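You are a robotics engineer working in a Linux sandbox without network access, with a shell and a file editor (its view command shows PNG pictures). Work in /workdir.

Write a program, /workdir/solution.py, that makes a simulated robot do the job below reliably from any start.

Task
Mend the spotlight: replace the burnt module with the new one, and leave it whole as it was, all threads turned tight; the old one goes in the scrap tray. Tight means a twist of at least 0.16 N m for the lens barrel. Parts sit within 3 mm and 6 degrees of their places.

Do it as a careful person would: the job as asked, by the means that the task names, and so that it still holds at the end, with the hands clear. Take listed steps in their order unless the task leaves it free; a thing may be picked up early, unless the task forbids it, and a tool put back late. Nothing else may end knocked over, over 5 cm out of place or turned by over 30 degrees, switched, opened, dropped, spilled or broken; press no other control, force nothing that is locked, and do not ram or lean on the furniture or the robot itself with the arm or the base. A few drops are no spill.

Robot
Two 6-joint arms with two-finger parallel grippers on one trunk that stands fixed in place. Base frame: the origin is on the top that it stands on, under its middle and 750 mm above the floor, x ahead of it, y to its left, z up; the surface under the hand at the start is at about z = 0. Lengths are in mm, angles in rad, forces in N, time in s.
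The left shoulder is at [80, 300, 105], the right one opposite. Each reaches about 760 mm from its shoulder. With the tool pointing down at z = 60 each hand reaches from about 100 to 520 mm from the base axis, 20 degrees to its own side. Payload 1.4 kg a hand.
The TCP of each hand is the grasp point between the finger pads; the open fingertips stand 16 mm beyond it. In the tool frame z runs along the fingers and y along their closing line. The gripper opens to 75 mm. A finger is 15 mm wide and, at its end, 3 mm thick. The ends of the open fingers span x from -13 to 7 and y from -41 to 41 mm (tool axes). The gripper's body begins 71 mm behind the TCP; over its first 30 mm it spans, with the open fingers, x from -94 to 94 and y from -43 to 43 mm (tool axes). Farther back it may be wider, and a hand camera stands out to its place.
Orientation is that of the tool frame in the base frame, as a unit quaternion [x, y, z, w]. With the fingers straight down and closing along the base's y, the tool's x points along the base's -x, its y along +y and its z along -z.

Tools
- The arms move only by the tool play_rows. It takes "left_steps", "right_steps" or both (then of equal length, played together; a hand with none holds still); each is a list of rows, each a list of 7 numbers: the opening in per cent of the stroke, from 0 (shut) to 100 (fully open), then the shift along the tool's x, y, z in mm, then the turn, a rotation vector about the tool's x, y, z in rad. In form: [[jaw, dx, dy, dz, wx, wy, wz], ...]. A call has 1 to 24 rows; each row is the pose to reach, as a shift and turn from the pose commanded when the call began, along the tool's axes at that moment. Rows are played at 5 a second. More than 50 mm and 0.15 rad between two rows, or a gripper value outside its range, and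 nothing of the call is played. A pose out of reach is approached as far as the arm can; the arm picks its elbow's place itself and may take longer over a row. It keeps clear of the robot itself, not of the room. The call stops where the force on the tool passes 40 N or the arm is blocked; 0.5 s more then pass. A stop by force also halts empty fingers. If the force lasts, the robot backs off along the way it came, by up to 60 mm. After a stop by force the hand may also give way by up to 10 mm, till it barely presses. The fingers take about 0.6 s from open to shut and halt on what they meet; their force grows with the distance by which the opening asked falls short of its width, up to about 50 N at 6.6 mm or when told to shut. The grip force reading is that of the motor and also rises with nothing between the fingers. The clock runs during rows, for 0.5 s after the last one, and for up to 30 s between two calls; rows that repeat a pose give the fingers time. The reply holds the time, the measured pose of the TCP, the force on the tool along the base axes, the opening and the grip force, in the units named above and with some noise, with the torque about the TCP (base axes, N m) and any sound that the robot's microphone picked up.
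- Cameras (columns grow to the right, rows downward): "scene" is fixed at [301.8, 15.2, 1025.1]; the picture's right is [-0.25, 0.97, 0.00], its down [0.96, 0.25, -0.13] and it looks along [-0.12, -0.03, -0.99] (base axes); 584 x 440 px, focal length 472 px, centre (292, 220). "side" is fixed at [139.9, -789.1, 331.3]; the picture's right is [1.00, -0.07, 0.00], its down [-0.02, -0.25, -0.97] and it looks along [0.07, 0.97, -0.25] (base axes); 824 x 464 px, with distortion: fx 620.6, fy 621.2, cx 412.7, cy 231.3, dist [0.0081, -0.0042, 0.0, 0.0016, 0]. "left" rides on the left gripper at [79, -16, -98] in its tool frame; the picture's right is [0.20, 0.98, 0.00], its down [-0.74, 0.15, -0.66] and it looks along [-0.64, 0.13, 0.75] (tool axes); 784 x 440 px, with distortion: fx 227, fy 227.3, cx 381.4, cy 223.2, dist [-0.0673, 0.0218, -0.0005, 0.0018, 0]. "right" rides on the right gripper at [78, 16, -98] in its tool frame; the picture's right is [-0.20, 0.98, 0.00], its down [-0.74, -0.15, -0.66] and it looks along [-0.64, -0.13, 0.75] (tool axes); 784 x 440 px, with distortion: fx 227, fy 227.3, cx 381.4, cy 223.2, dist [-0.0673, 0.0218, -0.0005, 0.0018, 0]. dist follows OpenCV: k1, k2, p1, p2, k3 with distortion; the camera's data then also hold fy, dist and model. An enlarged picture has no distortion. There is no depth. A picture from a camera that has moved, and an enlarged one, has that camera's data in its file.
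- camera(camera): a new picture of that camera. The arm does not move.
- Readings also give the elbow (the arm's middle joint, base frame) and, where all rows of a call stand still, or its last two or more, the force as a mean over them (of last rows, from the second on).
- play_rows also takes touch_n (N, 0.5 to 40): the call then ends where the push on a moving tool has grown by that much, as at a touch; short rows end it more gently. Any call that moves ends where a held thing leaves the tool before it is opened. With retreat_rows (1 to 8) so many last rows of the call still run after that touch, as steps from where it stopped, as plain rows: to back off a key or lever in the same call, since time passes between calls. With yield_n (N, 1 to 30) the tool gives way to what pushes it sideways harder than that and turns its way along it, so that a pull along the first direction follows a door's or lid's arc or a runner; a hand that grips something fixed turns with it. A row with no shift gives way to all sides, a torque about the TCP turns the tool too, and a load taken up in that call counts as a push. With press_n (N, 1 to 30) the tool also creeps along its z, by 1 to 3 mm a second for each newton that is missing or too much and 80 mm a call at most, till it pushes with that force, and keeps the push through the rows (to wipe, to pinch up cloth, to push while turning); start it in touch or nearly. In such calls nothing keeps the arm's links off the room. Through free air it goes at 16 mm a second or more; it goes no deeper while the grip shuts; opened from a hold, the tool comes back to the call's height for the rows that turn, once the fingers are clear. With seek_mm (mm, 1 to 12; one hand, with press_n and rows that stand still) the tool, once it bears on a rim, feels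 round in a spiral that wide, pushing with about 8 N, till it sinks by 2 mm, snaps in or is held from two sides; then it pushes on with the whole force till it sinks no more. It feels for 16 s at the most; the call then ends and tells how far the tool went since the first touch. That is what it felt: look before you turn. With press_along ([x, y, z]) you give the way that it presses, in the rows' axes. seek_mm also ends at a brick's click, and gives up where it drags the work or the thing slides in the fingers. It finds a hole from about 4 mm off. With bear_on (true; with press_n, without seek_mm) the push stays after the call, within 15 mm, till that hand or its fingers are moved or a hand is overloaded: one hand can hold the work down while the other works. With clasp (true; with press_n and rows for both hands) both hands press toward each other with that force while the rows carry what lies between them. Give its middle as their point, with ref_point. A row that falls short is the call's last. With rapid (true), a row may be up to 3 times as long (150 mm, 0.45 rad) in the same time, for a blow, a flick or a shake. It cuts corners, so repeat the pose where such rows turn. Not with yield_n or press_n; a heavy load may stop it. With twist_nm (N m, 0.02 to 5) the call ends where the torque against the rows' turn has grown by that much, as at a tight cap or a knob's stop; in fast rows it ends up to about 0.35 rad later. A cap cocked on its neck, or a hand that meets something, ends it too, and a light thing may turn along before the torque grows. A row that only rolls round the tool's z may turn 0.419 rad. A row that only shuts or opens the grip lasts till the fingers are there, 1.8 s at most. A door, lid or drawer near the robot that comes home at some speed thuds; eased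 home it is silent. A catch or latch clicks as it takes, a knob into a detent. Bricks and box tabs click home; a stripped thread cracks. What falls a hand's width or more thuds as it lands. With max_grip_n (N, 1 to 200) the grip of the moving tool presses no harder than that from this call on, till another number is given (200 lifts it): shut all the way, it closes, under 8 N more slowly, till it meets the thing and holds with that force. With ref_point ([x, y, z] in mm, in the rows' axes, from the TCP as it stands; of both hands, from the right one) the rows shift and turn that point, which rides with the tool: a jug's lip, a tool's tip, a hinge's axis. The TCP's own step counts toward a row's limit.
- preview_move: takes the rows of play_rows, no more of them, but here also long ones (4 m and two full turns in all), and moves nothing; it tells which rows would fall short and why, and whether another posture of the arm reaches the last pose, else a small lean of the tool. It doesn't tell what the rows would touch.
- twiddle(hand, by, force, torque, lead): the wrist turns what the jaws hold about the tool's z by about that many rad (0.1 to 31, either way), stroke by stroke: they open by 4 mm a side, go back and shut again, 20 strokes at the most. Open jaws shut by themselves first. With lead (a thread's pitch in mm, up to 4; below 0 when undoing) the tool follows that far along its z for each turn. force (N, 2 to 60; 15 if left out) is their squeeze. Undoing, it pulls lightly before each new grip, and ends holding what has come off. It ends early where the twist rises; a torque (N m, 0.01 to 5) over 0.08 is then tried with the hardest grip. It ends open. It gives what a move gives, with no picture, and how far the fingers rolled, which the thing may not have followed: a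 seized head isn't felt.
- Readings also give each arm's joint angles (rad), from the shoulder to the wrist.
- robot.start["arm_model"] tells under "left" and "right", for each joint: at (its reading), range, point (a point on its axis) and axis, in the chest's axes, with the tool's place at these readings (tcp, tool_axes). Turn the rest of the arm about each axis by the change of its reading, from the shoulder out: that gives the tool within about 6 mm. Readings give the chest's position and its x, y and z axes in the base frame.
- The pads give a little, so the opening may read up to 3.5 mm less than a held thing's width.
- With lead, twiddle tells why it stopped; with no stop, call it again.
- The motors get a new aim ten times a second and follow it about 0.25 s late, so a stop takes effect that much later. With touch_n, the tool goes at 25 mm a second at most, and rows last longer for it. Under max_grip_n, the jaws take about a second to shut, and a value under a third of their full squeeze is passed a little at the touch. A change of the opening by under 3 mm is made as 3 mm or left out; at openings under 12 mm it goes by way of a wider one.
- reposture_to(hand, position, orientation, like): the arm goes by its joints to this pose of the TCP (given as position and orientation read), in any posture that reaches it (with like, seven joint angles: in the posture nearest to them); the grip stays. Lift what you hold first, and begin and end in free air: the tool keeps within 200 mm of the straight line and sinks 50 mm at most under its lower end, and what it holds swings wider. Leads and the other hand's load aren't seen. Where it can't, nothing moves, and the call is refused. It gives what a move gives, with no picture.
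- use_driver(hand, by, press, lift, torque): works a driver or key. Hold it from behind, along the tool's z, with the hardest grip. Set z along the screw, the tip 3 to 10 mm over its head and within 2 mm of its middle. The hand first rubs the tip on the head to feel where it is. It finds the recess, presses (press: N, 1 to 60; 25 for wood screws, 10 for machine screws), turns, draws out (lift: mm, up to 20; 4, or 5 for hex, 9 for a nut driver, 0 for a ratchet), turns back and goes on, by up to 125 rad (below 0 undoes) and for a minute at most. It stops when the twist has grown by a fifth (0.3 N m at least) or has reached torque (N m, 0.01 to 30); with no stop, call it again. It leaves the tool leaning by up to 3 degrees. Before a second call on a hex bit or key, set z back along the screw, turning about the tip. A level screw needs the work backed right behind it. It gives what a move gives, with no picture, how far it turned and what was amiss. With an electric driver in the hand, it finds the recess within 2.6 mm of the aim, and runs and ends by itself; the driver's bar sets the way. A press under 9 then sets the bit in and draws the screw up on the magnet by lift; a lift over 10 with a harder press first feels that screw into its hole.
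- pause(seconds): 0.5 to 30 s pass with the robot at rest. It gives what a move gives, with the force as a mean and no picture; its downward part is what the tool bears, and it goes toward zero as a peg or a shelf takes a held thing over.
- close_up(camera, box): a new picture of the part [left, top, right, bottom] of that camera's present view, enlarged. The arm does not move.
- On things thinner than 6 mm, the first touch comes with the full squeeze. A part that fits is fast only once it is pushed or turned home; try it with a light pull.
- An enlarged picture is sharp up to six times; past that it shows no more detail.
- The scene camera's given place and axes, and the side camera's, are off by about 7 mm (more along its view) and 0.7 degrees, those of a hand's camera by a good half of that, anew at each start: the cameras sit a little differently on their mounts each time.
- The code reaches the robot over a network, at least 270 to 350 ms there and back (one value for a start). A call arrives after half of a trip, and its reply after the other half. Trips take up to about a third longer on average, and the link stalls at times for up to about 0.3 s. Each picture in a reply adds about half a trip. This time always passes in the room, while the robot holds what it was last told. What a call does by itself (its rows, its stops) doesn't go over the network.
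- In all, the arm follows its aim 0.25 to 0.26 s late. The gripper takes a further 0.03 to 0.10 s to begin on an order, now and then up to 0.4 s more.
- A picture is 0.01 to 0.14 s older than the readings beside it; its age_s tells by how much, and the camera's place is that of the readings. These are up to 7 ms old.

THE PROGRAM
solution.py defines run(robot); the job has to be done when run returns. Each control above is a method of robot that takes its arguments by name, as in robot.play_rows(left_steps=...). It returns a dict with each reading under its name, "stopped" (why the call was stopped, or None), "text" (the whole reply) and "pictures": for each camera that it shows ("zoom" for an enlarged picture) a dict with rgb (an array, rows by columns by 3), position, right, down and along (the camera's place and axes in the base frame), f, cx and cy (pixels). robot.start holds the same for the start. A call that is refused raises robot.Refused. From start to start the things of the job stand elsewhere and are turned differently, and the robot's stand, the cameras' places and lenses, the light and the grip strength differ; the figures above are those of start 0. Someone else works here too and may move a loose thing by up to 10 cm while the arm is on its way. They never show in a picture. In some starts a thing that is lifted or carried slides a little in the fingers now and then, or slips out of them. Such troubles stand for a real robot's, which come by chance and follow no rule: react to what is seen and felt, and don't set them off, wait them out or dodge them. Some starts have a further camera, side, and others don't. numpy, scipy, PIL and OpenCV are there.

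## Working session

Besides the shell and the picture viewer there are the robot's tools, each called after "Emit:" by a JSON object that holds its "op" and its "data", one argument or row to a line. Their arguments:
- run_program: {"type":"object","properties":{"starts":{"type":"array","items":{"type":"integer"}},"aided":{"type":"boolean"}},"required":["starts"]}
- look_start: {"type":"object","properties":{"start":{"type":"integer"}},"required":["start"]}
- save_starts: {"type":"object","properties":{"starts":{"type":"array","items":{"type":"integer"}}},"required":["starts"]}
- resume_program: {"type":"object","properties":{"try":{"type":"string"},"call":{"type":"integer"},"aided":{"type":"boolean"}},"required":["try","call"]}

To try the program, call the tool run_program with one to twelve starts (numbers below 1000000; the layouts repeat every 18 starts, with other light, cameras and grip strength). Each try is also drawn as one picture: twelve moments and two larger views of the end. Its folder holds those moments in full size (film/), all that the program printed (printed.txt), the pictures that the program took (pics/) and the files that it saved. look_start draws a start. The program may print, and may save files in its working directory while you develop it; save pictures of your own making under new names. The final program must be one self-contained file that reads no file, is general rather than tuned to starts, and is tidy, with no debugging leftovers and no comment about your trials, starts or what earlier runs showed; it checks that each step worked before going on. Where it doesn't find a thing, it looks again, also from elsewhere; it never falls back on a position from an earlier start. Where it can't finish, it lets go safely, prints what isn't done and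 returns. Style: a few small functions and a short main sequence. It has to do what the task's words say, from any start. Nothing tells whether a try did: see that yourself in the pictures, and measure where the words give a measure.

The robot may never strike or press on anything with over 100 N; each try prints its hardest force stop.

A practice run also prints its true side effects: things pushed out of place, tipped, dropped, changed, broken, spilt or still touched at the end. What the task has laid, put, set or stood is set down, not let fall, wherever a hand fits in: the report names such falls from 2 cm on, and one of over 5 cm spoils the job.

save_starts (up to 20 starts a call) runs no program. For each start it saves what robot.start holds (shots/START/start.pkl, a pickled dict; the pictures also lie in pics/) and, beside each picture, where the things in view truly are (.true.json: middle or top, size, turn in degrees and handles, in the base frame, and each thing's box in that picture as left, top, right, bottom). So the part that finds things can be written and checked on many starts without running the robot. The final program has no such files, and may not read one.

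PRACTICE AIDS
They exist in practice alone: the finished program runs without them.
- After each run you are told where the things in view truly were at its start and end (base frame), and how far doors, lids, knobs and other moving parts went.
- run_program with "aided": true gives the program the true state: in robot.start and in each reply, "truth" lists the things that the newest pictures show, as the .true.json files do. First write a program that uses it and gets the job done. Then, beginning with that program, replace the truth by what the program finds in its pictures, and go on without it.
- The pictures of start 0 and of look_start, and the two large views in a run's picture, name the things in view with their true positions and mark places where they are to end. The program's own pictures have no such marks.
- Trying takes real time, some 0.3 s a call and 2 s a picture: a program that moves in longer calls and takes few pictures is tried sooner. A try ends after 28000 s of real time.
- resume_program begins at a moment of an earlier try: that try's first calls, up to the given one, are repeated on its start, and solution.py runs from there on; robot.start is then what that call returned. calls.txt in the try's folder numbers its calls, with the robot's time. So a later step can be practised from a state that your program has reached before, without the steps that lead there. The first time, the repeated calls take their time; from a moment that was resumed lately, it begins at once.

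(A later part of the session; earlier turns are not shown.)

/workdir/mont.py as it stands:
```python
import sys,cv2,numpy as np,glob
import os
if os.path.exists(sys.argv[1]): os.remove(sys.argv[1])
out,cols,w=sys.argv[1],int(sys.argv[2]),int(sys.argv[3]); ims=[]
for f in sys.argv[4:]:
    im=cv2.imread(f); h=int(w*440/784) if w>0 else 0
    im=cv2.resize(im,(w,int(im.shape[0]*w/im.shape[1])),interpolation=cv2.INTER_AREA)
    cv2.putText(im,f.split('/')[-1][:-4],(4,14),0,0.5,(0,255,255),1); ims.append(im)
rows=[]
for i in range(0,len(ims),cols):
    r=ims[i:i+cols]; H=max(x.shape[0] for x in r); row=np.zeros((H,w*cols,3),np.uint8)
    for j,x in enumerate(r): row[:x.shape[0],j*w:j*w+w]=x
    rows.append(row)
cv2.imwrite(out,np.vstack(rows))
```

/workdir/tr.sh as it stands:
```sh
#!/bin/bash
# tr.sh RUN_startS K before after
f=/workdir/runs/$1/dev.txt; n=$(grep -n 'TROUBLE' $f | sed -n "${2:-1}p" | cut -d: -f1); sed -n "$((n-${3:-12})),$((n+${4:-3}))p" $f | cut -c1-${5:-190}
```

```bash
cd /workdir && echo == 102; ./tr.sh 048_start102 4 12 22 230; echo == 108; ./tr.sh 048_start108 2 8 3 230;  ./tr.sh 048_start108 6 2 42 200
```

```text
== 102
[65 592s]    play r 24  p [ 268.1 -195.8  111.1] lag [-2.9 -0.3  2.4] [ 0.3 -0.6 -0.1] F [-0.8, -0.4, -0.1] Mz 0.09 open 61.4
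[65 595s]    play r 9  p [ 153.9 -221.6   91.3] lag [ 1.8  2.5 -3.7] [ 0.4 -1.1 -0.2] F [0.4, -0.2, 0.0] Mz 0.01 open 61.4
[66 595s] see new module 0.99 [-12.7  30.3   3. ] [ 2.4 -1.9 78.7]  TRUE [152.0, -205.0] yaw 78.0 tilt 0 z 0.0
[66 595s] plan new module [(0.72, 'right', -21, 20), (0.7, 'right', -6, 20), (0.59, 'right', -6, 30)]
[66 597s]    play r 2  p [ 153.8 -221.6   91.2] lag [ 1.9  2.5 -3.6] [ 0.4 -1.1 -0.2] F [0.2, 0.2, 1.1] Mz -0.01 open 61.4
[66 599s]    play r 5  p [ 154.8 -220.3   88.1] lag [ 0.9  1.2 -0.5] [ 0.5 -0.9  0. ] F [0.7, 0.0, 0.2] Mz 0.0 open 61.4
[67 599s] see new module 0.99 [-12.4  29.8   2.9] [ 2.9 -0.  -0.2]  TRUE [152.0, -205.0] yaw 78.0 tilt 0 z 0.0
[67 604s]    play r 15  p [ 143.2 -189.5   42.2] lag [0.9 0.3 0.7] [ 0.3 -1.1 -0.3] F [0.5, -0.5, 0.4] Mz 0.03 open 61.4
[68 604s] see new module 0.98 [-3.3 -0.3 -1.6] [0.2 0.7 0.2]  TRUE [152.0, -205.0] yaw 78.0 tilt 0 z 0.0
[68 606s]    play r 6  p [ 140.  -191.6   25.8] lag [1.  1.1 1.2] [ 0.4 -1.1 -0.2] F [0.1, -0.1, 0.3] Mz 0.02 open 61.4
[69 606s] see new module 0.99 [-0.3 -0.5  0. ] [ 0.1  0.2 -0.2]  TRUE [152.0, -205.0] yaw 78.0 tilt 0 z 0.0
[69 608s]    play r 4  p [ 139.9 -191.7   25.7] lag [ 1.   1.5 -2.1] [ 0.6 -1.1 -0.1] F [0.4, -0.7, 0.7] Mz 0.02 open 61.4 right hand out of reach, approached as far as the arm can: row 4 (row 4: the arm would meet the robot's bod
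[69 608s] TROUBLE the right arm did not get where it was sent
[69 612s]    play r 2  p [ 139.7 -192.4   24.8] lag [0.2 0.7 0.9] [0.  0.1 0. ] F [0.0, 0.6, 0.5] Mz 0.0 open 74.7
[69 613s]    play r 24  p [ 138.6 -193.5   25.7] lag [ 150.5 -128.4   87.8] [  5.2   9.8 -12. ] F [-0.1, -1.9, -0.7] Mz 0.02 open 74.7 right hand out of reach, approached as far as the arm can: row 1 (row 1: the arm would meet the
[69 613s] TROUBLE the right arm did not get where it was sent
[69 616s]    play r 2  p [ 138.5 -193.6   25.8] lag [ 0.1  0.1 -0.1] [ 0.  -0.  -0.1] F [0.0, -0.2, -0.1] Mz 0.0 open 74.7
[69 617s]    play r 24  p [ 138.5 -193.5   25.8] lag [ 151.2 -119.8   87.7] [  4.9   9.4 -11.7] F [0.5, 0.2, 0.1] Mz 0.03 open 74.7 right hand out of reach, approached as far as the arm can: row 1 (row 1: the arm would meet the ro
[69 617s] TROUBLE the right arm did not get where it was sent
[69 620s]    play r 2  p [ 138.6 -193.3   26. ] lag [-0.1 -0.2 -0.2] [-0.1  0.  -0. ] F [-0.2, -0.7, -0.2] Mz 0.03 open 74.7
[69 626s]    play r 24  p [ 289.4 -311.9  114.4] lag [ 0.3 -1.3 -0.9] [0.5 0.4 0.5] F [-0.3, 0.7, 0.0] Mz -0.03 open 74.7
[69 630s]    play r 15  p [ 254.5 -464.   163.1] lag [ 4.5 -3.7 -3.1] [0.6 0.2 0.8] F [0.0, 0.6, -1.1] Mz -0.04 open 74.7
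[69 630s] find body 0.8874004 [300.  46.]
[69 630s] find tray 57.968994 [257.15 270.26   0.  ]
[69 630s] find lens barrel 1.6420264 [400. 180.   0.] [87.91 91.06 89.91] next 0.5442921
[69 630s] find new module 1.9334222 [ 158. -220.    0.] [205.87 199.54 166.35] next 0.98769206
[69 630s] find burnt module 1.6817781 [258. 274.   0.] [75.48 55.96 38.29] next 0.4101503
[69 630s] find reflector cup 1.4527626 [ 186. -104.    0.] [45.93 56.6  51.65] next 0.5224198
[69 637s]    play r 24  p [262.   -8.8 115. ] lag [-0.9 -1.3 -0.6] [-0.4  0.3  0.9] F [-1.2, -0.9, -0.8] Mz 0.06 open 74.7
[69 638s]    play r 4  p [301.3  45.4 119.9] lag [-2.7 -1.5 -4.9] [-0.6  0.4  0.9] F [-0.8, -1.9, -0.3] Mz -0.01 open 74.7
[70 638s] fix 0.93 [ 10.5 -25.3  -5. ] [-3.4  0.2 -1.9]
[71 638s] plan new module [(0.99, 'right', -21, 20), (0.87, 'right', -6, 30), (0.73, 'right', -6, 20)]
[71 642s]    play r 2  p [311.7  20.3 113.6] lag [-2.6 -1.7 -3.5] [-0.3  0.2  0.7] F [-0.3, -1.2, -0.9] Mz -0.04 open 61.4
[71 648s]    play r 24  p [ 160.1 -214.6  117.8] lag [-2.9 -4.7 -4.9] [-0.4  0.2  0.2] F [0.3, -0.8, -0.2] Mz 0.02 open 61.4
[71 649s]    play r 2  p [ 159.2 -214.8   91.6] lag [-1.9 -4.5 -4.6] [-0.2 -0.   0.1] F [-0.3, 1.6, 0.5] Mz 0.03 open 61.4
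== 108
[31 303s] see lens barrel 0.96 [ 0. -0. -0.] [-0. -0.  0.]  TRUE [403.0, 3.0] yaw 86.0 tilt 30 z 44.0
[31 303s]    miss [-0.1 -0.2 -0.2] [-0.5  0.9 -0.2]
[31 308s]    play l 24 {'touch_n': 5} p [397.8  15.5  47.7] lag [  0.6   0.  -21.6] [ 0.2  0.4 -0.2] F [-1.1, 1.0, -0.7] Mz 0.05 open 53.1 stopped in row 21 (left hand): the force on the tool changed by as much as was asked; the c
[32 308s] see lens barrel 0.87 [ 0.  -0.1  0. ] [-0.1  0.   0. ]  TRUE [403.0, 2.0] yaw 85.0 tilt 29 z -5.0
[32 310s]    play l 2  p [398.   15.5  47.8] lag [-0.2  0.  -0.1] [0. 0. 0.] F [-0.8, 0.9, -0.1] Mz 0.02 open 70.2
[32 312s]    play l 5  p [399.1  15.1  97.6] lag [-0.9 -0.3 -0.3] [-0.  -0.   0.1] F [-1.4, 1.9, -0.8] Mz 0.0 open 70.2
[33 312s] see lens barrel 0.70 [ 1.4 -0.  -2.7] [ 1.  -0.4  0.2]  TRUE [392.0, -12.0] yaw 84.0 tilt 0 z 0.0
[33 317s]    play l 24  p [402.5   9.5 113.6] lag [-118.7  157.9   24.4] [ 5.4 -0.3  9.5] F [0.2, -0.8, 0.6] Mz 0.0 open 70.2 left hand out of reach, approached as far as the arm can: row 8 (row 8: joint 4 at its end (1 is at the 
[33 317s] TROUBLE the left arm did not get where it was sent
[33 320s]    play l 2  p [401.9  10.2 113.5] lag [ 0.6 -0.7  0.2] [-0.2 -0.1 -0.4] F [-1.2, 0.0, -0.5] Mz -0.04 open 75.1
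[33 326s]    play l 24  p [297.2 223.8 141.8] lag [ 9.3 -4.8 -2. ] [-1.  -1.9 -0.2] F [-0.8, 0.6, -0.7] Mz -0.02 open 75.1
[33 331s]    play l 22  p [250.5 470.2 170. ] lag [  8.4  -2.6 -10.1] [-1.5 -1.1 -0.2] F [-0.5, 0.1, -0.7] Mz -0.01 open 75.1
[81 696s]    play l 2  p [231.7  48.5 132.5] lag [-4.1 -2.   3.9] [-0.5 -0.7  0.4] F [0.4, -1.0, 1.0] Mz -0.01 open 51.0
[81 696s] DROPPED at [231.69  48.45 132.48]
[81 696s] TROUBLE DROPPED
[81 700s]    play l 2  p [231.4  48.4 132.2] lag [-3.8 -2.   4.2] [-0.6 -0.6 -0. ] F [0.5, 0.3, 0.0] Mz -0.03 open 67.0
[81 705s]    play l 24  p [262.6 466.6 158.2] lag [-3.8  1.   1.5] [-0.1  0.2  0.6] F [0.2, -0.3, -0.6] Mz 0.01 open 67.0
[81 707s]    play l 2  p [262.6 466.6 158.2] lag [-3.8  1.   1.5] [-0.1  0.2  0.5] F [-0.5, -0.3, -0.7] Mz 0.02 open 67.0
[81 707s] find body 0.85410595 [226.  24.]
[81 707s] find tray 58.0 [244.22 293.38   0.  ]
[81 707s] find lens barrel 1.7389358 [384.  -6.   0.] [63.85 66.58 65.91] next 0.65516764
[81 707s] find burnt module 1.5348525 [248. 294.   0.] [72.24 55.15 40.89] next 0.25247082
[81 707s] find reflector cup 1.0767564 [344. 148.   0.] [133.76 140.91 139.38] next 0.48350322
[81 709s]    play l 2  p [269.9 458.5 161.2] lag [-3.6  1.   1.1] [-0.1  0.1  0.5] F [-0.1, -0.3, -0.4] Mz -0.01 open 63.2
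[81 715s]    play l 23  p [345.1 151.8  87.9] lag [-2.9 -2.1 -0.3] [ 0.1  0.4 -0.4] F [0.5, -0.1, 0.8] Mz 0.01 open 63.2
[82 715s] see reflector cup 0.80 [ 11.6 -23.7  23.5] [-64.4 -76.  -67. ]  TRUE [354.0, 143.0] yaw -173.0 tilt 90 z -7.0
[82 715s] plan reflector cup [(0.23, 'left', -74, 30), (0.23, 'left', -84, 30), (0.1, 'left', -95, 30)]
[82 747s]    play l 2  p [343.8 151.9  86.2] lag [-1.6 -2.2  1.4] [-0.   0.1 -0.3] F [0.8, -0.2, 0.9] Mz 0.02 open 63.2
[82 750s]    play l 11  p [357.1 138.8  91.5] lag [-3.3 -1.  -3.9] [-0.3  0.4 -0.2] F [0.9, -0.7, 0.8] Mz -0.01 open 63.2
[83 750s] see reflector cup 0.84 [ 2.9  2.2 -0. ] [0.2 0.  0.3]  TRUE [354.0, 143.0] yaw -173.0 tilt 90 z -7.0
[83 754s]    play l 13  p [355.6 150.8  45.2] lag [-3.3 -1.  -2.6] [-0.3  0.4 -0.2] F [-0.7, -1.7, 0.4] Mz 0.01 open 63.2
[84 754s] see reflector cup 0.84 [-1.7  1.2 -0.1] [0. 0. 0.]  TRUE [354.0, 143.0] yaw -173.0 tilt 90 z -7.0
[84 758s]    play l 6  p [353.6 151.9  25.6] lag [-3.  -0.9 -1.5] [-0.2  0.6 -0.1] F [0.1, -0.5, 0.5] Mz 0.04 open 63.2
[85 758s] see reflector cup 0.86 [-0.9  0.3 -0. ] [-0. -0. -0.]  TRUE [354.0, 143.0] yaw -173.0 tilt 90 z -7.0
[85 760s]    play l 3  p [354.3 151.7  23. ] lag [-4.3 -0.3 -1.8] [-0.1  0.7  0. ] F [0.7, -1.1, -0.5] Mz 0.02 open 63.2
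[85 762s]    play l 2  p [354.6 152.8  22. ] lag [-2.4 -1.3  0.1] [-0.1  0.1  0. ] F [-1.5, -0.5, 0.3] Mz -0.01 open 62.9
[85 765s]    play l 2 {'max_grip_n': 8} p [354.7 152.8  22. ] lag [-2.5 -1.3  0.1] [-0.   0.2 -0. ] F [0.2, 0.0, -0.4] Mz 0.02 open 38.3
[85 767s]    play l 7  p [353.6 154.7  60.4] lag [ 1.1 -1.9  9.9] [-0.7 -1.3 -0. ] F [0.0, 0.5, -1.3] Mz 0.02 open 38.3
[86 767s] see reflector cup 0.78 [ 6.6 -2.5 -0.5] [ 0.7 -0.3 10.2]  TRUE [358.0, 142.0] yaw -163.0 tilt 92 z 33.0
[86 774s]    play l 24  p [ 172.7 -135.1  136.2] lag [-3.3 -2.5  0.5] [ 0.4 -0.1  0.4] F [-1.2, 2.7, -1.5] Mz -0.01 open 38.3
[86 776s]    play l 3  p [ 171.4 -135.5   97.2] lag [-2.  -2.1  2.8] [-0.4 -0.2  0.4] F [0.7, -1.3, 0.5] Mz -0.04 open 38.3
[86 776s] TROUBLE the left hand cannot bring the reflector cup to its place
[86 783s]    play l 24  p [317.8 351.6 135.6] lag [-2.7 -1.3  1.1] [-0.2  0.1  0.8] F [-1.1, -1.2, -0.6] Mz 0.0 open 38.3
[86 786s]    play l 8  p [260.8 467.9 158.6] lag [-1.9 -0.5  1.4] [-0.5 -0.2  0.6] F [-0.9, -2.4, -1.1] Mz 0.0 open 38.3
[86 786s] find body 0.85226613 [226.  24.]
[86 786s] find tray 58.0 [244.22 293.38   0.  ]
[86 786s] find lens barrel 1.7387174 [384.  -6.   0.] [63.51 66.41 65.59] next 0.6458971
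[86 786s] find burnt module 1.5235126 [248. 294.   0.] [71.21 54.77 40.43] next 0.036328766
[86 793s]    play l 24  p [133.5  24.9 132.6] lag [-2.3 -9.6  4.1] [-1.  -0.5 -0.6] F [-0.3, 1.5, -0.8] Mz -0.01 open 38.3
[86 795s]    play l 8  p [ 174.3 -133.5  101. ] lag [-4.9 -4.1 -1. ] [-0.1 -0.2 -0.1] F [0.8, -0.6, 0.6] Mz -0.01 open 38.3
[86 795s] TROUBLE the left hand cannot bring the reflector cup to its place
[86 803s]    play l 24  p [320.4 352.  134. ] lag [-5.4 -1.3  2.7] [-0.5  0.3  0.9] F [-1.0, -0.6, -1.1] Mz -0.02 open 38.3
[86 805s]    play l 8  p [262.2 469.1 158.6] lag [-3.3 -1.7  1.4] [-0.6 -0.   0.8] F [-0.7, 0.0, -0.9] Mz 0.0 open 38.3
[86 805s] find body 0.85184807 [226.  24.]
[86 805s] find tray 58.0 [244.22 293.38   0.  ]
[86 805s] find lens barrel 1.7440071 [384.  -6.   0.] [63.59 66.5  65.59] next 0.6583246
[86 805s] find burnt module 1.5250218 [248. 294.   0.] [71.35 54.62 40.11] next 0.042237338
```

```bash
cd /workdir && grep -h "out of reach" runs/048_start102/dev.txt | cut -c1-60,130-420 | head -9; echo == 101;  grep -E "DROPPED at|TROUBLE|see (lens|refl)|newcomer|plan |STEP" runs/048_start101/dev.txt | sed -n '/DROPPED at/,$p' | cut -c1-170 | head -90
```

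```text
[69 608s]    play r 4  p [ 139.9 -191.7   25.7] lag [ 1.   1hand out of reach, approached as far as the arm can: row 4 (row 4: the arm would meet the robot's body; short by 3.0 mm and 0.0 rad)
[69 613s]    play r 24  p [ 138.6 -193.5   25.7] lag [ 150.5 74.7 right hand out of reach, approached as far as the arm can: row 1 (row 1: the arm would meet the robot's body; short by 22.0 mm and 0.0 rad)
[69 617s]    play r 24  p [ 138.5 -193.5   25.8] lag [ 151.2.7 right hand out of reach, approached as far as the arm can: row 1 (row 1: the arm would meet the robot's body; short by 25.0 mm and 0.0 rad)
[73 658s]    play r 15  p [ 149.6 -220.6   45.8] lag [ -5.2  hand out of reach, approached as far as the arm can: row 13 (row 13: the arm would meet the robot's body; short by 4.0 mm and 0.0 rad)
[77 697s]    play r 13  p [ 148.4 -218.3   50.5] lag [-0.5 - hand out of reach, approached as far as the arm can: row 11 (row 11: the arm would meet the robot's body; short by 6.0 mm and 0.0 rad)
[81 737s]    play r 14  p [ 150.4 -218.8   44.8] lag [-1.8  nd out of reach, approached as far as the arm can: row 13 (row 13: the arm would meet the robot's body; short by 6.0 mm and 0.0 rad)
[85 778s]    play r 13  p [ 148.3 -217.1   46.8] lag [ 0.  - hand out of reach, approached as far as the arm can: row 12 (row 12: the arm would meet the robot's body; short by 6.0 mm and 0.0 rad)
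== 101
[20 179s] DROPPED at [222.69  21.66 186.99]
[20 179s] TROUBLE DROPPED
[21 203s] see lens barrel 0.76 [ 23.7 -37.   32.5] [-45.8 -84.1 -45.2]  TRUE [132.0, 151.0] yaw -146.0 tilt 90 z -11.0
[21 203s] TROUBLE no hand can get at the lens barrel
[21 246s] STEP take_off reflector cup
[21 246s] plan reflector cup [(0.64, 'left', -78, 20), (0.62, 'left', -93, 20), (0.59, 'left', -108, 20)]
[23 257s] see reflector cup 0.45 [ -3.2   9.3 -41.3] [8.7 3.  0.1] at [-3.2  9.3 43.7] [8.7 3.  0.1] TRUE [129.0, 72.0] yaw -55.0 tilt 0 z 0.0
[23 257s] TROUBLE the reflector cup is not where it should be
[24 280s] see reflector cup 0.89 [  0.6 -15.4   6.7] [-2.6 -2.6 -1. ]  TRUE [129.0, 72.0] yaw -55.0 tilt 0 z 0.0
[24 288s] STEP scrap burnt module
[24 288s] plan burnt module [(0.67, 'left', -63, 20), (0.65, 'left', -78, 20), (0.65, 'left', -48, 20)]
[33 334s] STEP put_on new module
[35 348s] plan new module [(0.5, 'right', 47, 20), (0.47, 'right', 2, 20), (0.47, 'right', 62, 20)]
[37 367s] plan new module [(0.59, 'right', 47, 20), (0.57, 'right', 62, 20), (0.54, 'right', 77, 20)]
[48 418s] STEP put_on reflector cup
[49 438s] see reflector cup 0.87 [-3.7  4.2  1.7] [ 0.6 -0.   0.8]  TRUE [129.0, 72.0] yaw -55.0 tilt 0 z 0.0
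[50 438s] see reflector cup 0.98 [0.  0.  0.1] [-0.  0. -0.]  TRUE [129.0, 72.0] yaw -55.0 tilt 0 z 0.0
[50 438s] plan reflector cup [(-0.34, 'left', -44, 10)]
[51 457s] see reflector cup 0.94 [-1.  -4.2 -1.3] [-1.1 -0.  -0. ]  TRUE [129.0, 72.0] yaw -55.0 tilt 0 z 0.0
[52 461s] see reflector cup 1.00 [-0.8  0.3 -0.1] [ 0.2  0.1 -0.1]  TRUE [129.0, 72.0] yaw -55.0 tilt 0 z 0.0
[53 464s] see reflector cup 0.99 [-0.3  0.3  0.2] [-0.1  0.1 -0. ]  TRUE [129.0, 72.0] yaw -55.0 tilt 0 z 0.0
[54 472s] see reflector cup 1.00 [-0.4 -0.3 -0.1] [0.  0.1 0. ]  TRUE [128.0, 76.0] yaw -55.0 tilt 1 z 17.0
[54 476s] DROPPED at [131.43  84.76 130.72]
[54 476s] TROUBLE DROPPED
[55 497s] see reflector cup 0.43 [14.7 42.  32.2] [ 58.8 -41.5 119.8]  TRUE [70.0, 102.0] yaw -47.0 tilt 0 z 0.0
[57 532s] see reflector cup 0.81 [  4.   -5.5 -28.6] [-0.4 -0.3  0.5] at [ 4.  -5.5 56.4] [-0.4 -0.3  0.5] TRUE [70.0, 102.0] yaw -47.0 tilt 0 z 0.0
[57 532s] newcomer 4.0 [130.  94.   0.]
[58 543s] see reflector cup 0.51 [ 0.3 -8.  34. ] [11.6  4.3 15.9]  TRUE [70.0, 102.0] yaw -47.0 tilt 0 z 0.0
[59 562s] see reflector cup 0.45 [-17.8 -32.8 -24.8] [-2.8  4.8 -7.2]  TRUE [70.0, 102.0] yaw -47.0 tilt 0 z 0.0
[60 580s] see reflector cup 0.77 [ -7.2  29.4 -20.3] [0.4 0.3 2.7]  TRUE [70.0, 102.0] yaw -47.0 tilt 0 z 0.0
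[60 580s] TROUBLE no hand can get at the reflector cup
[60 604s] plan lens barrel [(0.74, 'left', -22, 20), (0.6, 'left', -22, 30), (0.59, 'right', 82, 20)]
[61 616s] see lens barrel 0.28 [  0.2 -11.5   7.9] [-4.1 -2.2 -1.7]  TRUE [132.0, 151.0] yaw -146.0 tilt 90 z -11.0
[61 616s] TROUBLE the lens barrel is not where it should be
[62 640s] see lens barrel 0.58 [ 24.  -37.5  36.4] [-46.6 -84.3 -44.5]  TRUE [132.0, 151.0] yaw -146.0 tilt 90 z -11.0
[64 677s] see lens barrel 0.26 [-12.3  23.7 -19.6] [   4.9   -8.5 -119.7] at [-12.3  23.7  48.4] [   4.9   -8.5 -119.7] TRUE [132.0, 151.0] yaw -146.0 tilt 90 z -11.0
[64 677s] newcomer 2.0 [ 96. 136.   0.]
[65 692s] see lens barrel 0.43 [-17.3 -15.9  33.9] [ 9.4  6.5 53.4]  TRUE [132.0, 151.0] yaw -146.0 tilt 90 z -11.0
[66 714s] see lens barrel 0.55 [ -4.8 -21.8  28.8] [27.6 17.3 94.7]  TRUE [132.0, 151.0] yaw -146.0 tilt 90 z -11.0
[67 735s] see lens barrel 0.21 [-15.4  41.  -12.8] [ 30.1   8.1 111.3]  TRUE [132.0, 151.0] yaw -146.0 tilt 90 z -11.0
[68 757s] see lens barrel 0.42 [32.  51.9 -1.3] [ 43.1 -21.8  18.9]  TRUE [132.0, 151.0] yaw -146.0 tilt 90 z -11.0
[70 802s] TROUBLE the lens barrel is not to be found
[71 816s] see lens barrel 0.66 [ 25.  -36.7  33.9] [-45.9 -84.4 -44.5]  TRUE [132.0, 151.0] yaw -146.0 tilt 90 z -11.0
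[71 816s] plan lens barrel [(0.33, 'left', -47, 30)]
[72 850s] see lens barrel 0.75 [ 0.4 -0.4  0.7] [0.2 0.1 0.2]  TRUE [132.0, 151.0] yaw -146.0 tilt 90 z -11.0
[73 854s] see lens barrel 0.76 [-1.5  0.7  0.8] [0.1 0.1 0. ]  TRUE [132.0, 151.0] yaw -146.0 tilt 90 z -11.0
[74 859s] see lens barrel 0.64 [-2.3  0.4 -0. ] [-0.4  0.6  0.2]  TRUE [132.0, 151.0] yaw -146.0 tilt 90 z -11.0
[75 859s] see lens barrel 0.65 [-2.3  0.3  0.1] [-0.1 -0.   0.1]  TRUE [132.0, 151.0] yaw -146.0 tilt 90 z -11.0
[76 871s] see lens barrel 0.37 [ 11.1 -14.   -7.9] [-0.   0.8  0.8]  TRUE [130.0, 154.0] yaw -138.0 tilt 91 z 46.0
[77 871s] see lens barrel 0.46 [ 6.  -9.9 -7.2] [-0.5  1.5  1.4]  TRUE [130.0, 154.0] yaw -138.0 tilt 91 z 46.0
[77 871s] TROUBLE the lens barrel is not where it should be
[77 906s] TROUBLE the left arm did not get where it was sent
[77 929s] TROUBLE the left arm did not get where it was sent
[77 952s] TROUBLE the left arm did not get where it was sent
```

```bash
cd /workdir && for s in 106 109; do echo == $s;  grep -E "DROPPED at|TROUBLE|see (lens)|newcomer|plan lens|STEP" runs/048_start$s/dev.txt | tac | sed '/DROPPED at/q' | tac | cut -c1-150 | head -44; done; grep -h "out of reach" runs/048_start101/dev.txt | cut -c1-75,150-420 | head -3; python3 mont.py v/a.png 3 500 runs/048_start101/p072.jpg runs/048_start101/p075.jpg runs/048_start101/p076.jpg runs/048_start100/p077.jpg runs/048_start100/p078.jpg runs/048_start103/p053.jpg runs/048_start110/p041.jpg runs/048_start110/p043.jpg runs/048_start101/p057.jpg
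```

```text
== 106
[25 208s] DROPPED at [353.28  47.8  184.92]
[25 208s] TROUBLE DROPPED
[27 228s] see lens barrel 0.98 [ 0.  -0.1  0.2] [-0.1  0.   0. ] at [ 0.  -0.1 68.2] [-0.1  0.   0. ] TRUE [359.0, 42.0] yaw -54.0 tilt 0 z 68.0
[27 237s] plan lens barrel [(0.68, 'left', -39, 20), (0.63, 'left', -24, 20), (0.59, 'left', -54, 20)]
[31 254s] see lens barrel 0.97 [ 0.1 -0.4  5.5] [-0.2 -0.1  0.1] at [ 0.1 -0.4 67.5] [-0.2 -0.1  0.1] TRUE [359.0, 42.0] yaw -54.0 tilt 0 z 68.0
[32 257s] see lens barrel 0.97 [ 0.  -0.1 -0. ] [-0.1 -0.   0. ] at [ 0.1 -0.5 67.5] [-0.3 -0.1  0.1] TRUE [359.0, 42.0] yaw -54.0 tilt 0 z 68.0
[33 260s] see lens barrel 0.97 [0.  0.1 0.4] [ 0.1 -0.   0.7] at [ 0.1 -0.4 67.9] [-0.2 -0.2  0.7] TRUE [359.0, 42.0] yaw -54.0 tilt 0 z 68.0
[34 276s] see lens barrel 0.91 [0.1 0.2 0.2] [ 0.4 -0.1 -0. ] at [ 0.2 -0.1 68.1] [ 0.2 -0.3  0.7] TRUE [358.0, 44.0] yaw -48.0 tilt 0 z 68.0
[34 280s] TROUBLE the part slipped from the left hand
[34 292s] plan lens barrel [(0.74, 'left', -24, 20), (0.69, 'left', -39, 20), (0.62, 'left', -69, 20)]
[38 317s] see lens barrel 0.27 [ -6.9  20.4 -28.1] [ 7.8  3.4 -0.6] at [-6.9 20.4 33.9] [ 7.8  3.4 -0.6] TRUE [214.0, -104.0] yaw 56.0 tilt 90 z -5.0
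[38 317s] TROUBLE the lens barrel is not where it should be
[39 341s] see lens barrel 0.43 [-16.6  18.5  -1.8] [ 88.4 -28.  129.8]  TRUE [214.0, -104.0] yaw 56.0 tilt 90 z -5.0
[41 376s] see lens barrel 0.53 [-11.6  16.7  20.6] [ 42.8   6.2 133. ] at [-11.6  16.7  88.6] [ 42.8   6.2 133. ] TRUE [214.0, -104.0] yaw 56.0 tilt 9
[41 376s] newcomer 2.0 [414.  -8.   0.]
[42 390s] see lens barrel 0.46 [-1.7 -1.6 34.8] [ 36.7   6.9 129.2]  TRUE [214.0, -104.0] yaw 56.0 tilt 90 z -5.0
[43 408s] see lens barrel 0.47 [-24.4  -8.   24.3] [ 43.4  10.7 122.2]  TRUE [214.0, -104.0] yaw 56.0 tilt 90 z -5.0
[44 426s] see lens barrel 0.41 [11.   9.8 25.3] [ 31.8   3.7 137.7]  TRUE [214.0, -104.0] yaw 56.0 tilt 90 z -5.0
[45 444s] see lens barrel 0.44 [32.9 17.1 11.4] [-1.2 -6.8  7.6]  TRUE [214.0, -104.0] yaw 56.0 tilt 90 z -5.0
[47 486s] TROUBLE the lens barrel is not to be found
[48 500s] see lens barrel 0.76 [20.9  4.9 19.4] [-20.1 -83.2 -28.3]  TRUE [214.0, -104.0] yaw 56.0 tilt 90 z -5.0
[48 500s] plan lens barrel [(0.35, 'left', -31, 30), (0.29, 'left', -21, 30), (0.18, 'right', -21, 30)]
[49 535s] see lens barrel 0.81 [ 4.4 -5.  -3.3] [-1.  -1.7 -0.2]  TRUE [214.0, -104.0] yaw 56.0 tilt 90 z -5.0
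[50 539s] see lens barrel 0.70 [ 0.9 -0.3 -0.4] [ 0.   0.  -0.1]  TRUE [214.0, -104.0] yaw 56.0 tilt 90 z -5.0
[51 544s] see lens barrel 0.76 [ 3.4 -1.6  0.3] [-0.  -0.  -0.3]  TRUE [214.0, -104.0] yaw 56.0 tilt 90 z -5.0
[52 557s] see lens barrel 0.76 [1.8 0.6 0.4] [-0.  -0.1  0.2]  TRUE [212.0, -98.0] yaw 46.0 tilt 88 z 40.0
[53 570s] see lens barrel 0.84 [-0.7 -0.2  1.4] [0.1 0.7 0.2]  TRUE [179.0, 75.0] yaw 30.0 tilt 32 z 33.0
[54 574s] see lens barrel 0.82 [ 0. -0.  0.] [-0.1 -0.1  0.1]  TRUE [182.0, 72.0] yaw 30.0 tilt 32 z -4.0
[55 579s] see lens barrel 0.38 [-21.5   8.    8.1] [3.1 4.8 1.3]  TRUE [189.0, 80.0] yaw 23.0 tilt 18 z -3.0
[56 579s] see lens barrel 0.48 [-13.2  26.7 -32.9] [8.6 1.4 1.2]  TRUE [189.0, 80.0] yaw 23.0 tilt 18 z -3.0
[56 579s] TROUBLE the lens barrel is not where it should be
[57 604s] see lens barrel 0.87 [-0.9 -1.5  1.2] [ -3.1 -12.1 -45.1]  TRUE [189.0, 80.0] yaw 23.0 tilt 18 z -3.0
[57 604s] plan lens barrel [(1.25, 'left', -57, 20), (1.22, 'left', -42, 20), (1.17, 'left', -102, 20)]
[58 618s] see lens barrel 0.85 [-0.3  1.7 -1.3] [0.1 0.  0. ]  TRUE [189.0, 80.0] yaw 23.0 tilt 18 z -3.0
[59 620s] see lens barrel 0.83 [ 2.7 -0.7 -0.5] [ 0.  -0.2  0. ]  TRUE [189.0, 80.0] yaw 23.0 tilt 18 z -3.0
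[60 624s] see lens barrel 0.92 [ 3.4 -1.  -0.6] [ 0.   0.2 -0. ]  TRUE [189.0, 80.0] yaw 23.0 tilt 18 z -3.0
[61 632s] see lens barrel 0.88 [-1.1 -1.9  0.8] [-2.3  2.3 -0.6]  TRUE [186.0, 82.0] yaw 21.0 tilt 15 z 17.0
[61 632s] TROUBLE the left hand cannot bring the lens barrel to its place
[61 641s] TROUBLE the left hand cannot bring the lens barrel to its place
[61 641s] TROUBLE the left hand cannot bring the lens barrel to its place
== 109
[86 673s] DROPPED at [152.39 -75.08 188.32]
[86 673s] TROUBLE DROPPED
[88 693s] see lens barrel 0.27 [-32.8  -0.  -19.9] [ 9.6 22.8  7.2] at [-32.8  -0.   48.1] [ 9.6 22.8  7.2] TRUE [280.0, -95.0] yaw 93.0 tilt 90 z -10
[88 693s] newcomer 28.787598 [278. -84.   0.]
[89 708s] see lens barrel 0.46 [-28.   13.9  36.7] [ 19.2  19.2 -35.7]  TRUE [280.0, -95.0] yaw 93.0 tilt 90 z -10.0
[90 729s] see lens barrel 0.35 [20.4 -7.7  7.6] [-12.1  24.9 134.6]  TRUE [280.0, -95.0] yaw 93.0 tilt 90 z -10.0
[91 752s] see lens barrel 0.34 [-33.5 -24.2  -1.3] [ 9.5 32.  88. ]  TRUE [280.0, -95.0] yaw 93.0 tilt 90 z -10.0
[92 774s] see lens barrel 0.39 [-13.1  29.9  12.2] [ 4.9 -2.2  6.9]  TRUE [280.0, -95.0] yaw 93.0 tilt 90 z -10.0
[94 812s] TROUBLE the lens barrel is not to be found
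[96 825s] see lens barrel 0.33 [ -9.5 -22.3 -14.2] [ 10.2  -2.1 -82.7] at [ -9.5 -22.3  53.8] [ 10.2  -2.1 -82.7] TRUE [280.0, -95.0] yaw 93.0 tilt 90
[96 825s] newcomer 30.0 [278. -82.   0.]
[97 841s] see lens barrel 0.46 [-26.8  -6.1  39.1] [  1.4  22.4 146.4]  TRUE [280.0, -95.0] yaw 93.0 tilt 90 z -10.0
[98 861s] see lens barrel 0.35 [ 2.6 50.6 27.1] [ 31.    9.2 -35.6]  TRUE [280.0, -95.0] yaw 93.0 tilt 90 z -10.0
[99 883s] see lens barrel 0.36 [-33.9 -24.   -0.7] [ 9.6 31.6 88.1]  TRUE [280.0, -95.0] yaw 93.0 tilt 90 z -10.0
[100 905s] see lens barrel 0.43 [-9.9 32.   9.4] [ 1.6 -1.4  6.7]  TRUE [280.0, -95.0] yaw 93.0 tilt 90 z -10.0
[102 940s] TROUBLE the lens barrel is not to be found
[104 953s] see lens barrel 0.35 [-27.4  11.6 -29.9] [15.7 24.6  5.5] at [-27.4  11.6  38.1] [15.7 24.6  5.5] TRUE [280.0, -95.0] yaw 93.0 tilt 90 z -1
[104 953s] newcomer 28.787598 [278. -84.   0.]
[105 969s] see lens barrel 0.73 [11.4  2.7 25.6] [  2.4 -89.5   0.9]  TRUE [280.0, -95.0] yaw 93.0 tilt 90 z -10.0
[105 969s] TROUBLE no hand can get at the lens barrel
[110 1047s] see lens barrel 0.23 [35.4 37.3  8.8] [  7.7 -10.1   1.6]  TRUE [280.0, -95.0] yaw 93.0 tilt 90 z -10.0
[110 1047s] TROUBLE the lens barrel is not where it should be
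[112 1068s] see lens barrel 0.29 [  0.2   3.  -20.7] [ -3.4  28.  140.4] at [ 0.2  3.  47.3] [ -3.4  28.  140.4] TRUE [280.0, -95.0] yaw 93.0 tilt 90 
[112 1068s] newcomer 2.0 [ 300. -106.    0.]
[113 1082s] see lens barrel 0.42 [-38.3  13.5  32.6] [ 19.7  16.8 -33.7]  TRUE [280.0, -95.0] yaw 93.0 tilt 90 z -10.0
[114 1101s] see lens barrel 0.34 [ 25.3 -44.2   3.4] [  22.5  -29.7 -129. ]  TRUE [280.0, -95.0] yaw 93.0 tilt 90 z -10.0
[115 1120s] see lens barrel 0.52 [-18.9  10.   10.1] [12.5 39.3 55.1]  TRUE [280.0, -95.0] yaw 93.0 tilt 90 z -10.0
[116 1139s] see lens barrel 0.40 [-12.9  30.3  13.5] [ 5.2 -2.1  6.9]  TRUE [280.0, -95.0] yaw 93.0 tilt 90 z -10.0
[119 1183s] see lens barrel 0.48 [-48.8  25.2  20. ] [ -89.6   -7.3 -141.7]  TRUE [280.0, -95.0] yaw 93.0 tilt 90 z -10.0
[119 1183s] TROUBLE the lens barrel is not to be found
[121 1233s] see lens barrel 0.31 [ -7.5  11.1 -31.4] [ 12.4   8.4 -38.6] at [-7.5 11.1 36.6] [ 12.4   8.4 -38.6] TRUE [280.0, -95.0] yaw 93.0 tilt 90 
[121 1233s] newcomer 2.0 [ 262. -122.    0.]
[122 1247s] see lens barrel 0.39 [-34.4   2.9  44.1] [ 19.1  16.4 -33.2]  TRUE [280.0, -95.0] yaw 93.0 tilt 90 z -10.0
[123 1267s] see lens barrel 0.35 [ -0.6 -43.2 -18.5] [-3.  36.3 85.5]  TRUE [280.0, -95.0] yaw 93.0 tilt 90 z -10.0
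[124 1285s] see lens barrel 0.52 [-25.8  27.7  14.4] [14.3 39.4 59.5]  TRUE [280.0, -95.0] yaw 93.0 tilt 90 z -10.0
[125 1302s] see lens barrel 0.44 [-13.9  29.2  14.4] [ 2.7 -1.4  6.9]  TRUE [280.0, -95.0] yaw 93.0 tilt 90 z -10.0
[128 1346s] see lens barrel 0.43 [-56.2 -31.5  19.7] [ 64.8  16.9 161.5]  TRUE [280.0, -95.0] yaw 93.0 tilt 90 z -10.0
[128 1346s] TROUBLE the lens barrel is not to be found
[130 1396s] see lens barrel 0.28 [-26.6   6.4 -28.7] [11.8 19.3  6.1] at [-26.6   6.4  39.3] [11.8 19.3  6.1] TRUE [280.0, -95.0] yaw 93.0 tilt 90 z -
[130 1396s] newcomer 2.0 [ 304. -108.    0.]
[131 1410s] see lens barrel 0.43 [-36.8   8.1  37.6] [ 19.9  17.7 -33.3]  TRUE [280.0, -95.0] yaw 93.0 tilt 90 z -10.0
[132 1429s] see lens barrel 0.34 [ 26.4 -42.2   2.3] [  22.   -29.1 -129.5]  TRUE [280.0, -95.0] yaw 93.0 tilt 90 z -10.0
[133 1448s] see lens barrel 0.50 [-28.3  -1.6  20.2] [11.5 39.9 52.9]  TRUE [280.0, -95.0] yaw 93.0 tilt 90 z -10.0
[134 1468s] see lens barrel 0.39 [-18.8  34.  -16.6] [  1.1  24.9 105.1]  TRUE [280.0, -95.0] yaw 93.0 tilt 90 z -10.0
[77 906s]    play l 24  p [355.   18.5  94.7] lag [ 3.5 -0.8  1.9] [-8.8 27proached as far as the arm can: row 14 (row 14: joint 4 at its end (1 is at the shoulder); short by 3.0 mm and 0.105 rad)
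[77 929s]    play l 24  p [357.8  19.6  99.1] lag [ 0.7 -1.9 -2.5] [-9.2 28roached as far as the arm can: row 13 (row 13: joint 4 at its end (1 is at the shoulder); short by 1.0 mm and 0.07 rad)
[77 952s]    play l 24  p [359.4  18.   97.7] lag [-0.9 -0.3 -1.1] [-9.3 28proached as far as the arm can: row 13 (row 13: joint 4 at its end (1 is at the shoulder); short by 2.0 mm and 0.07 rad)
```

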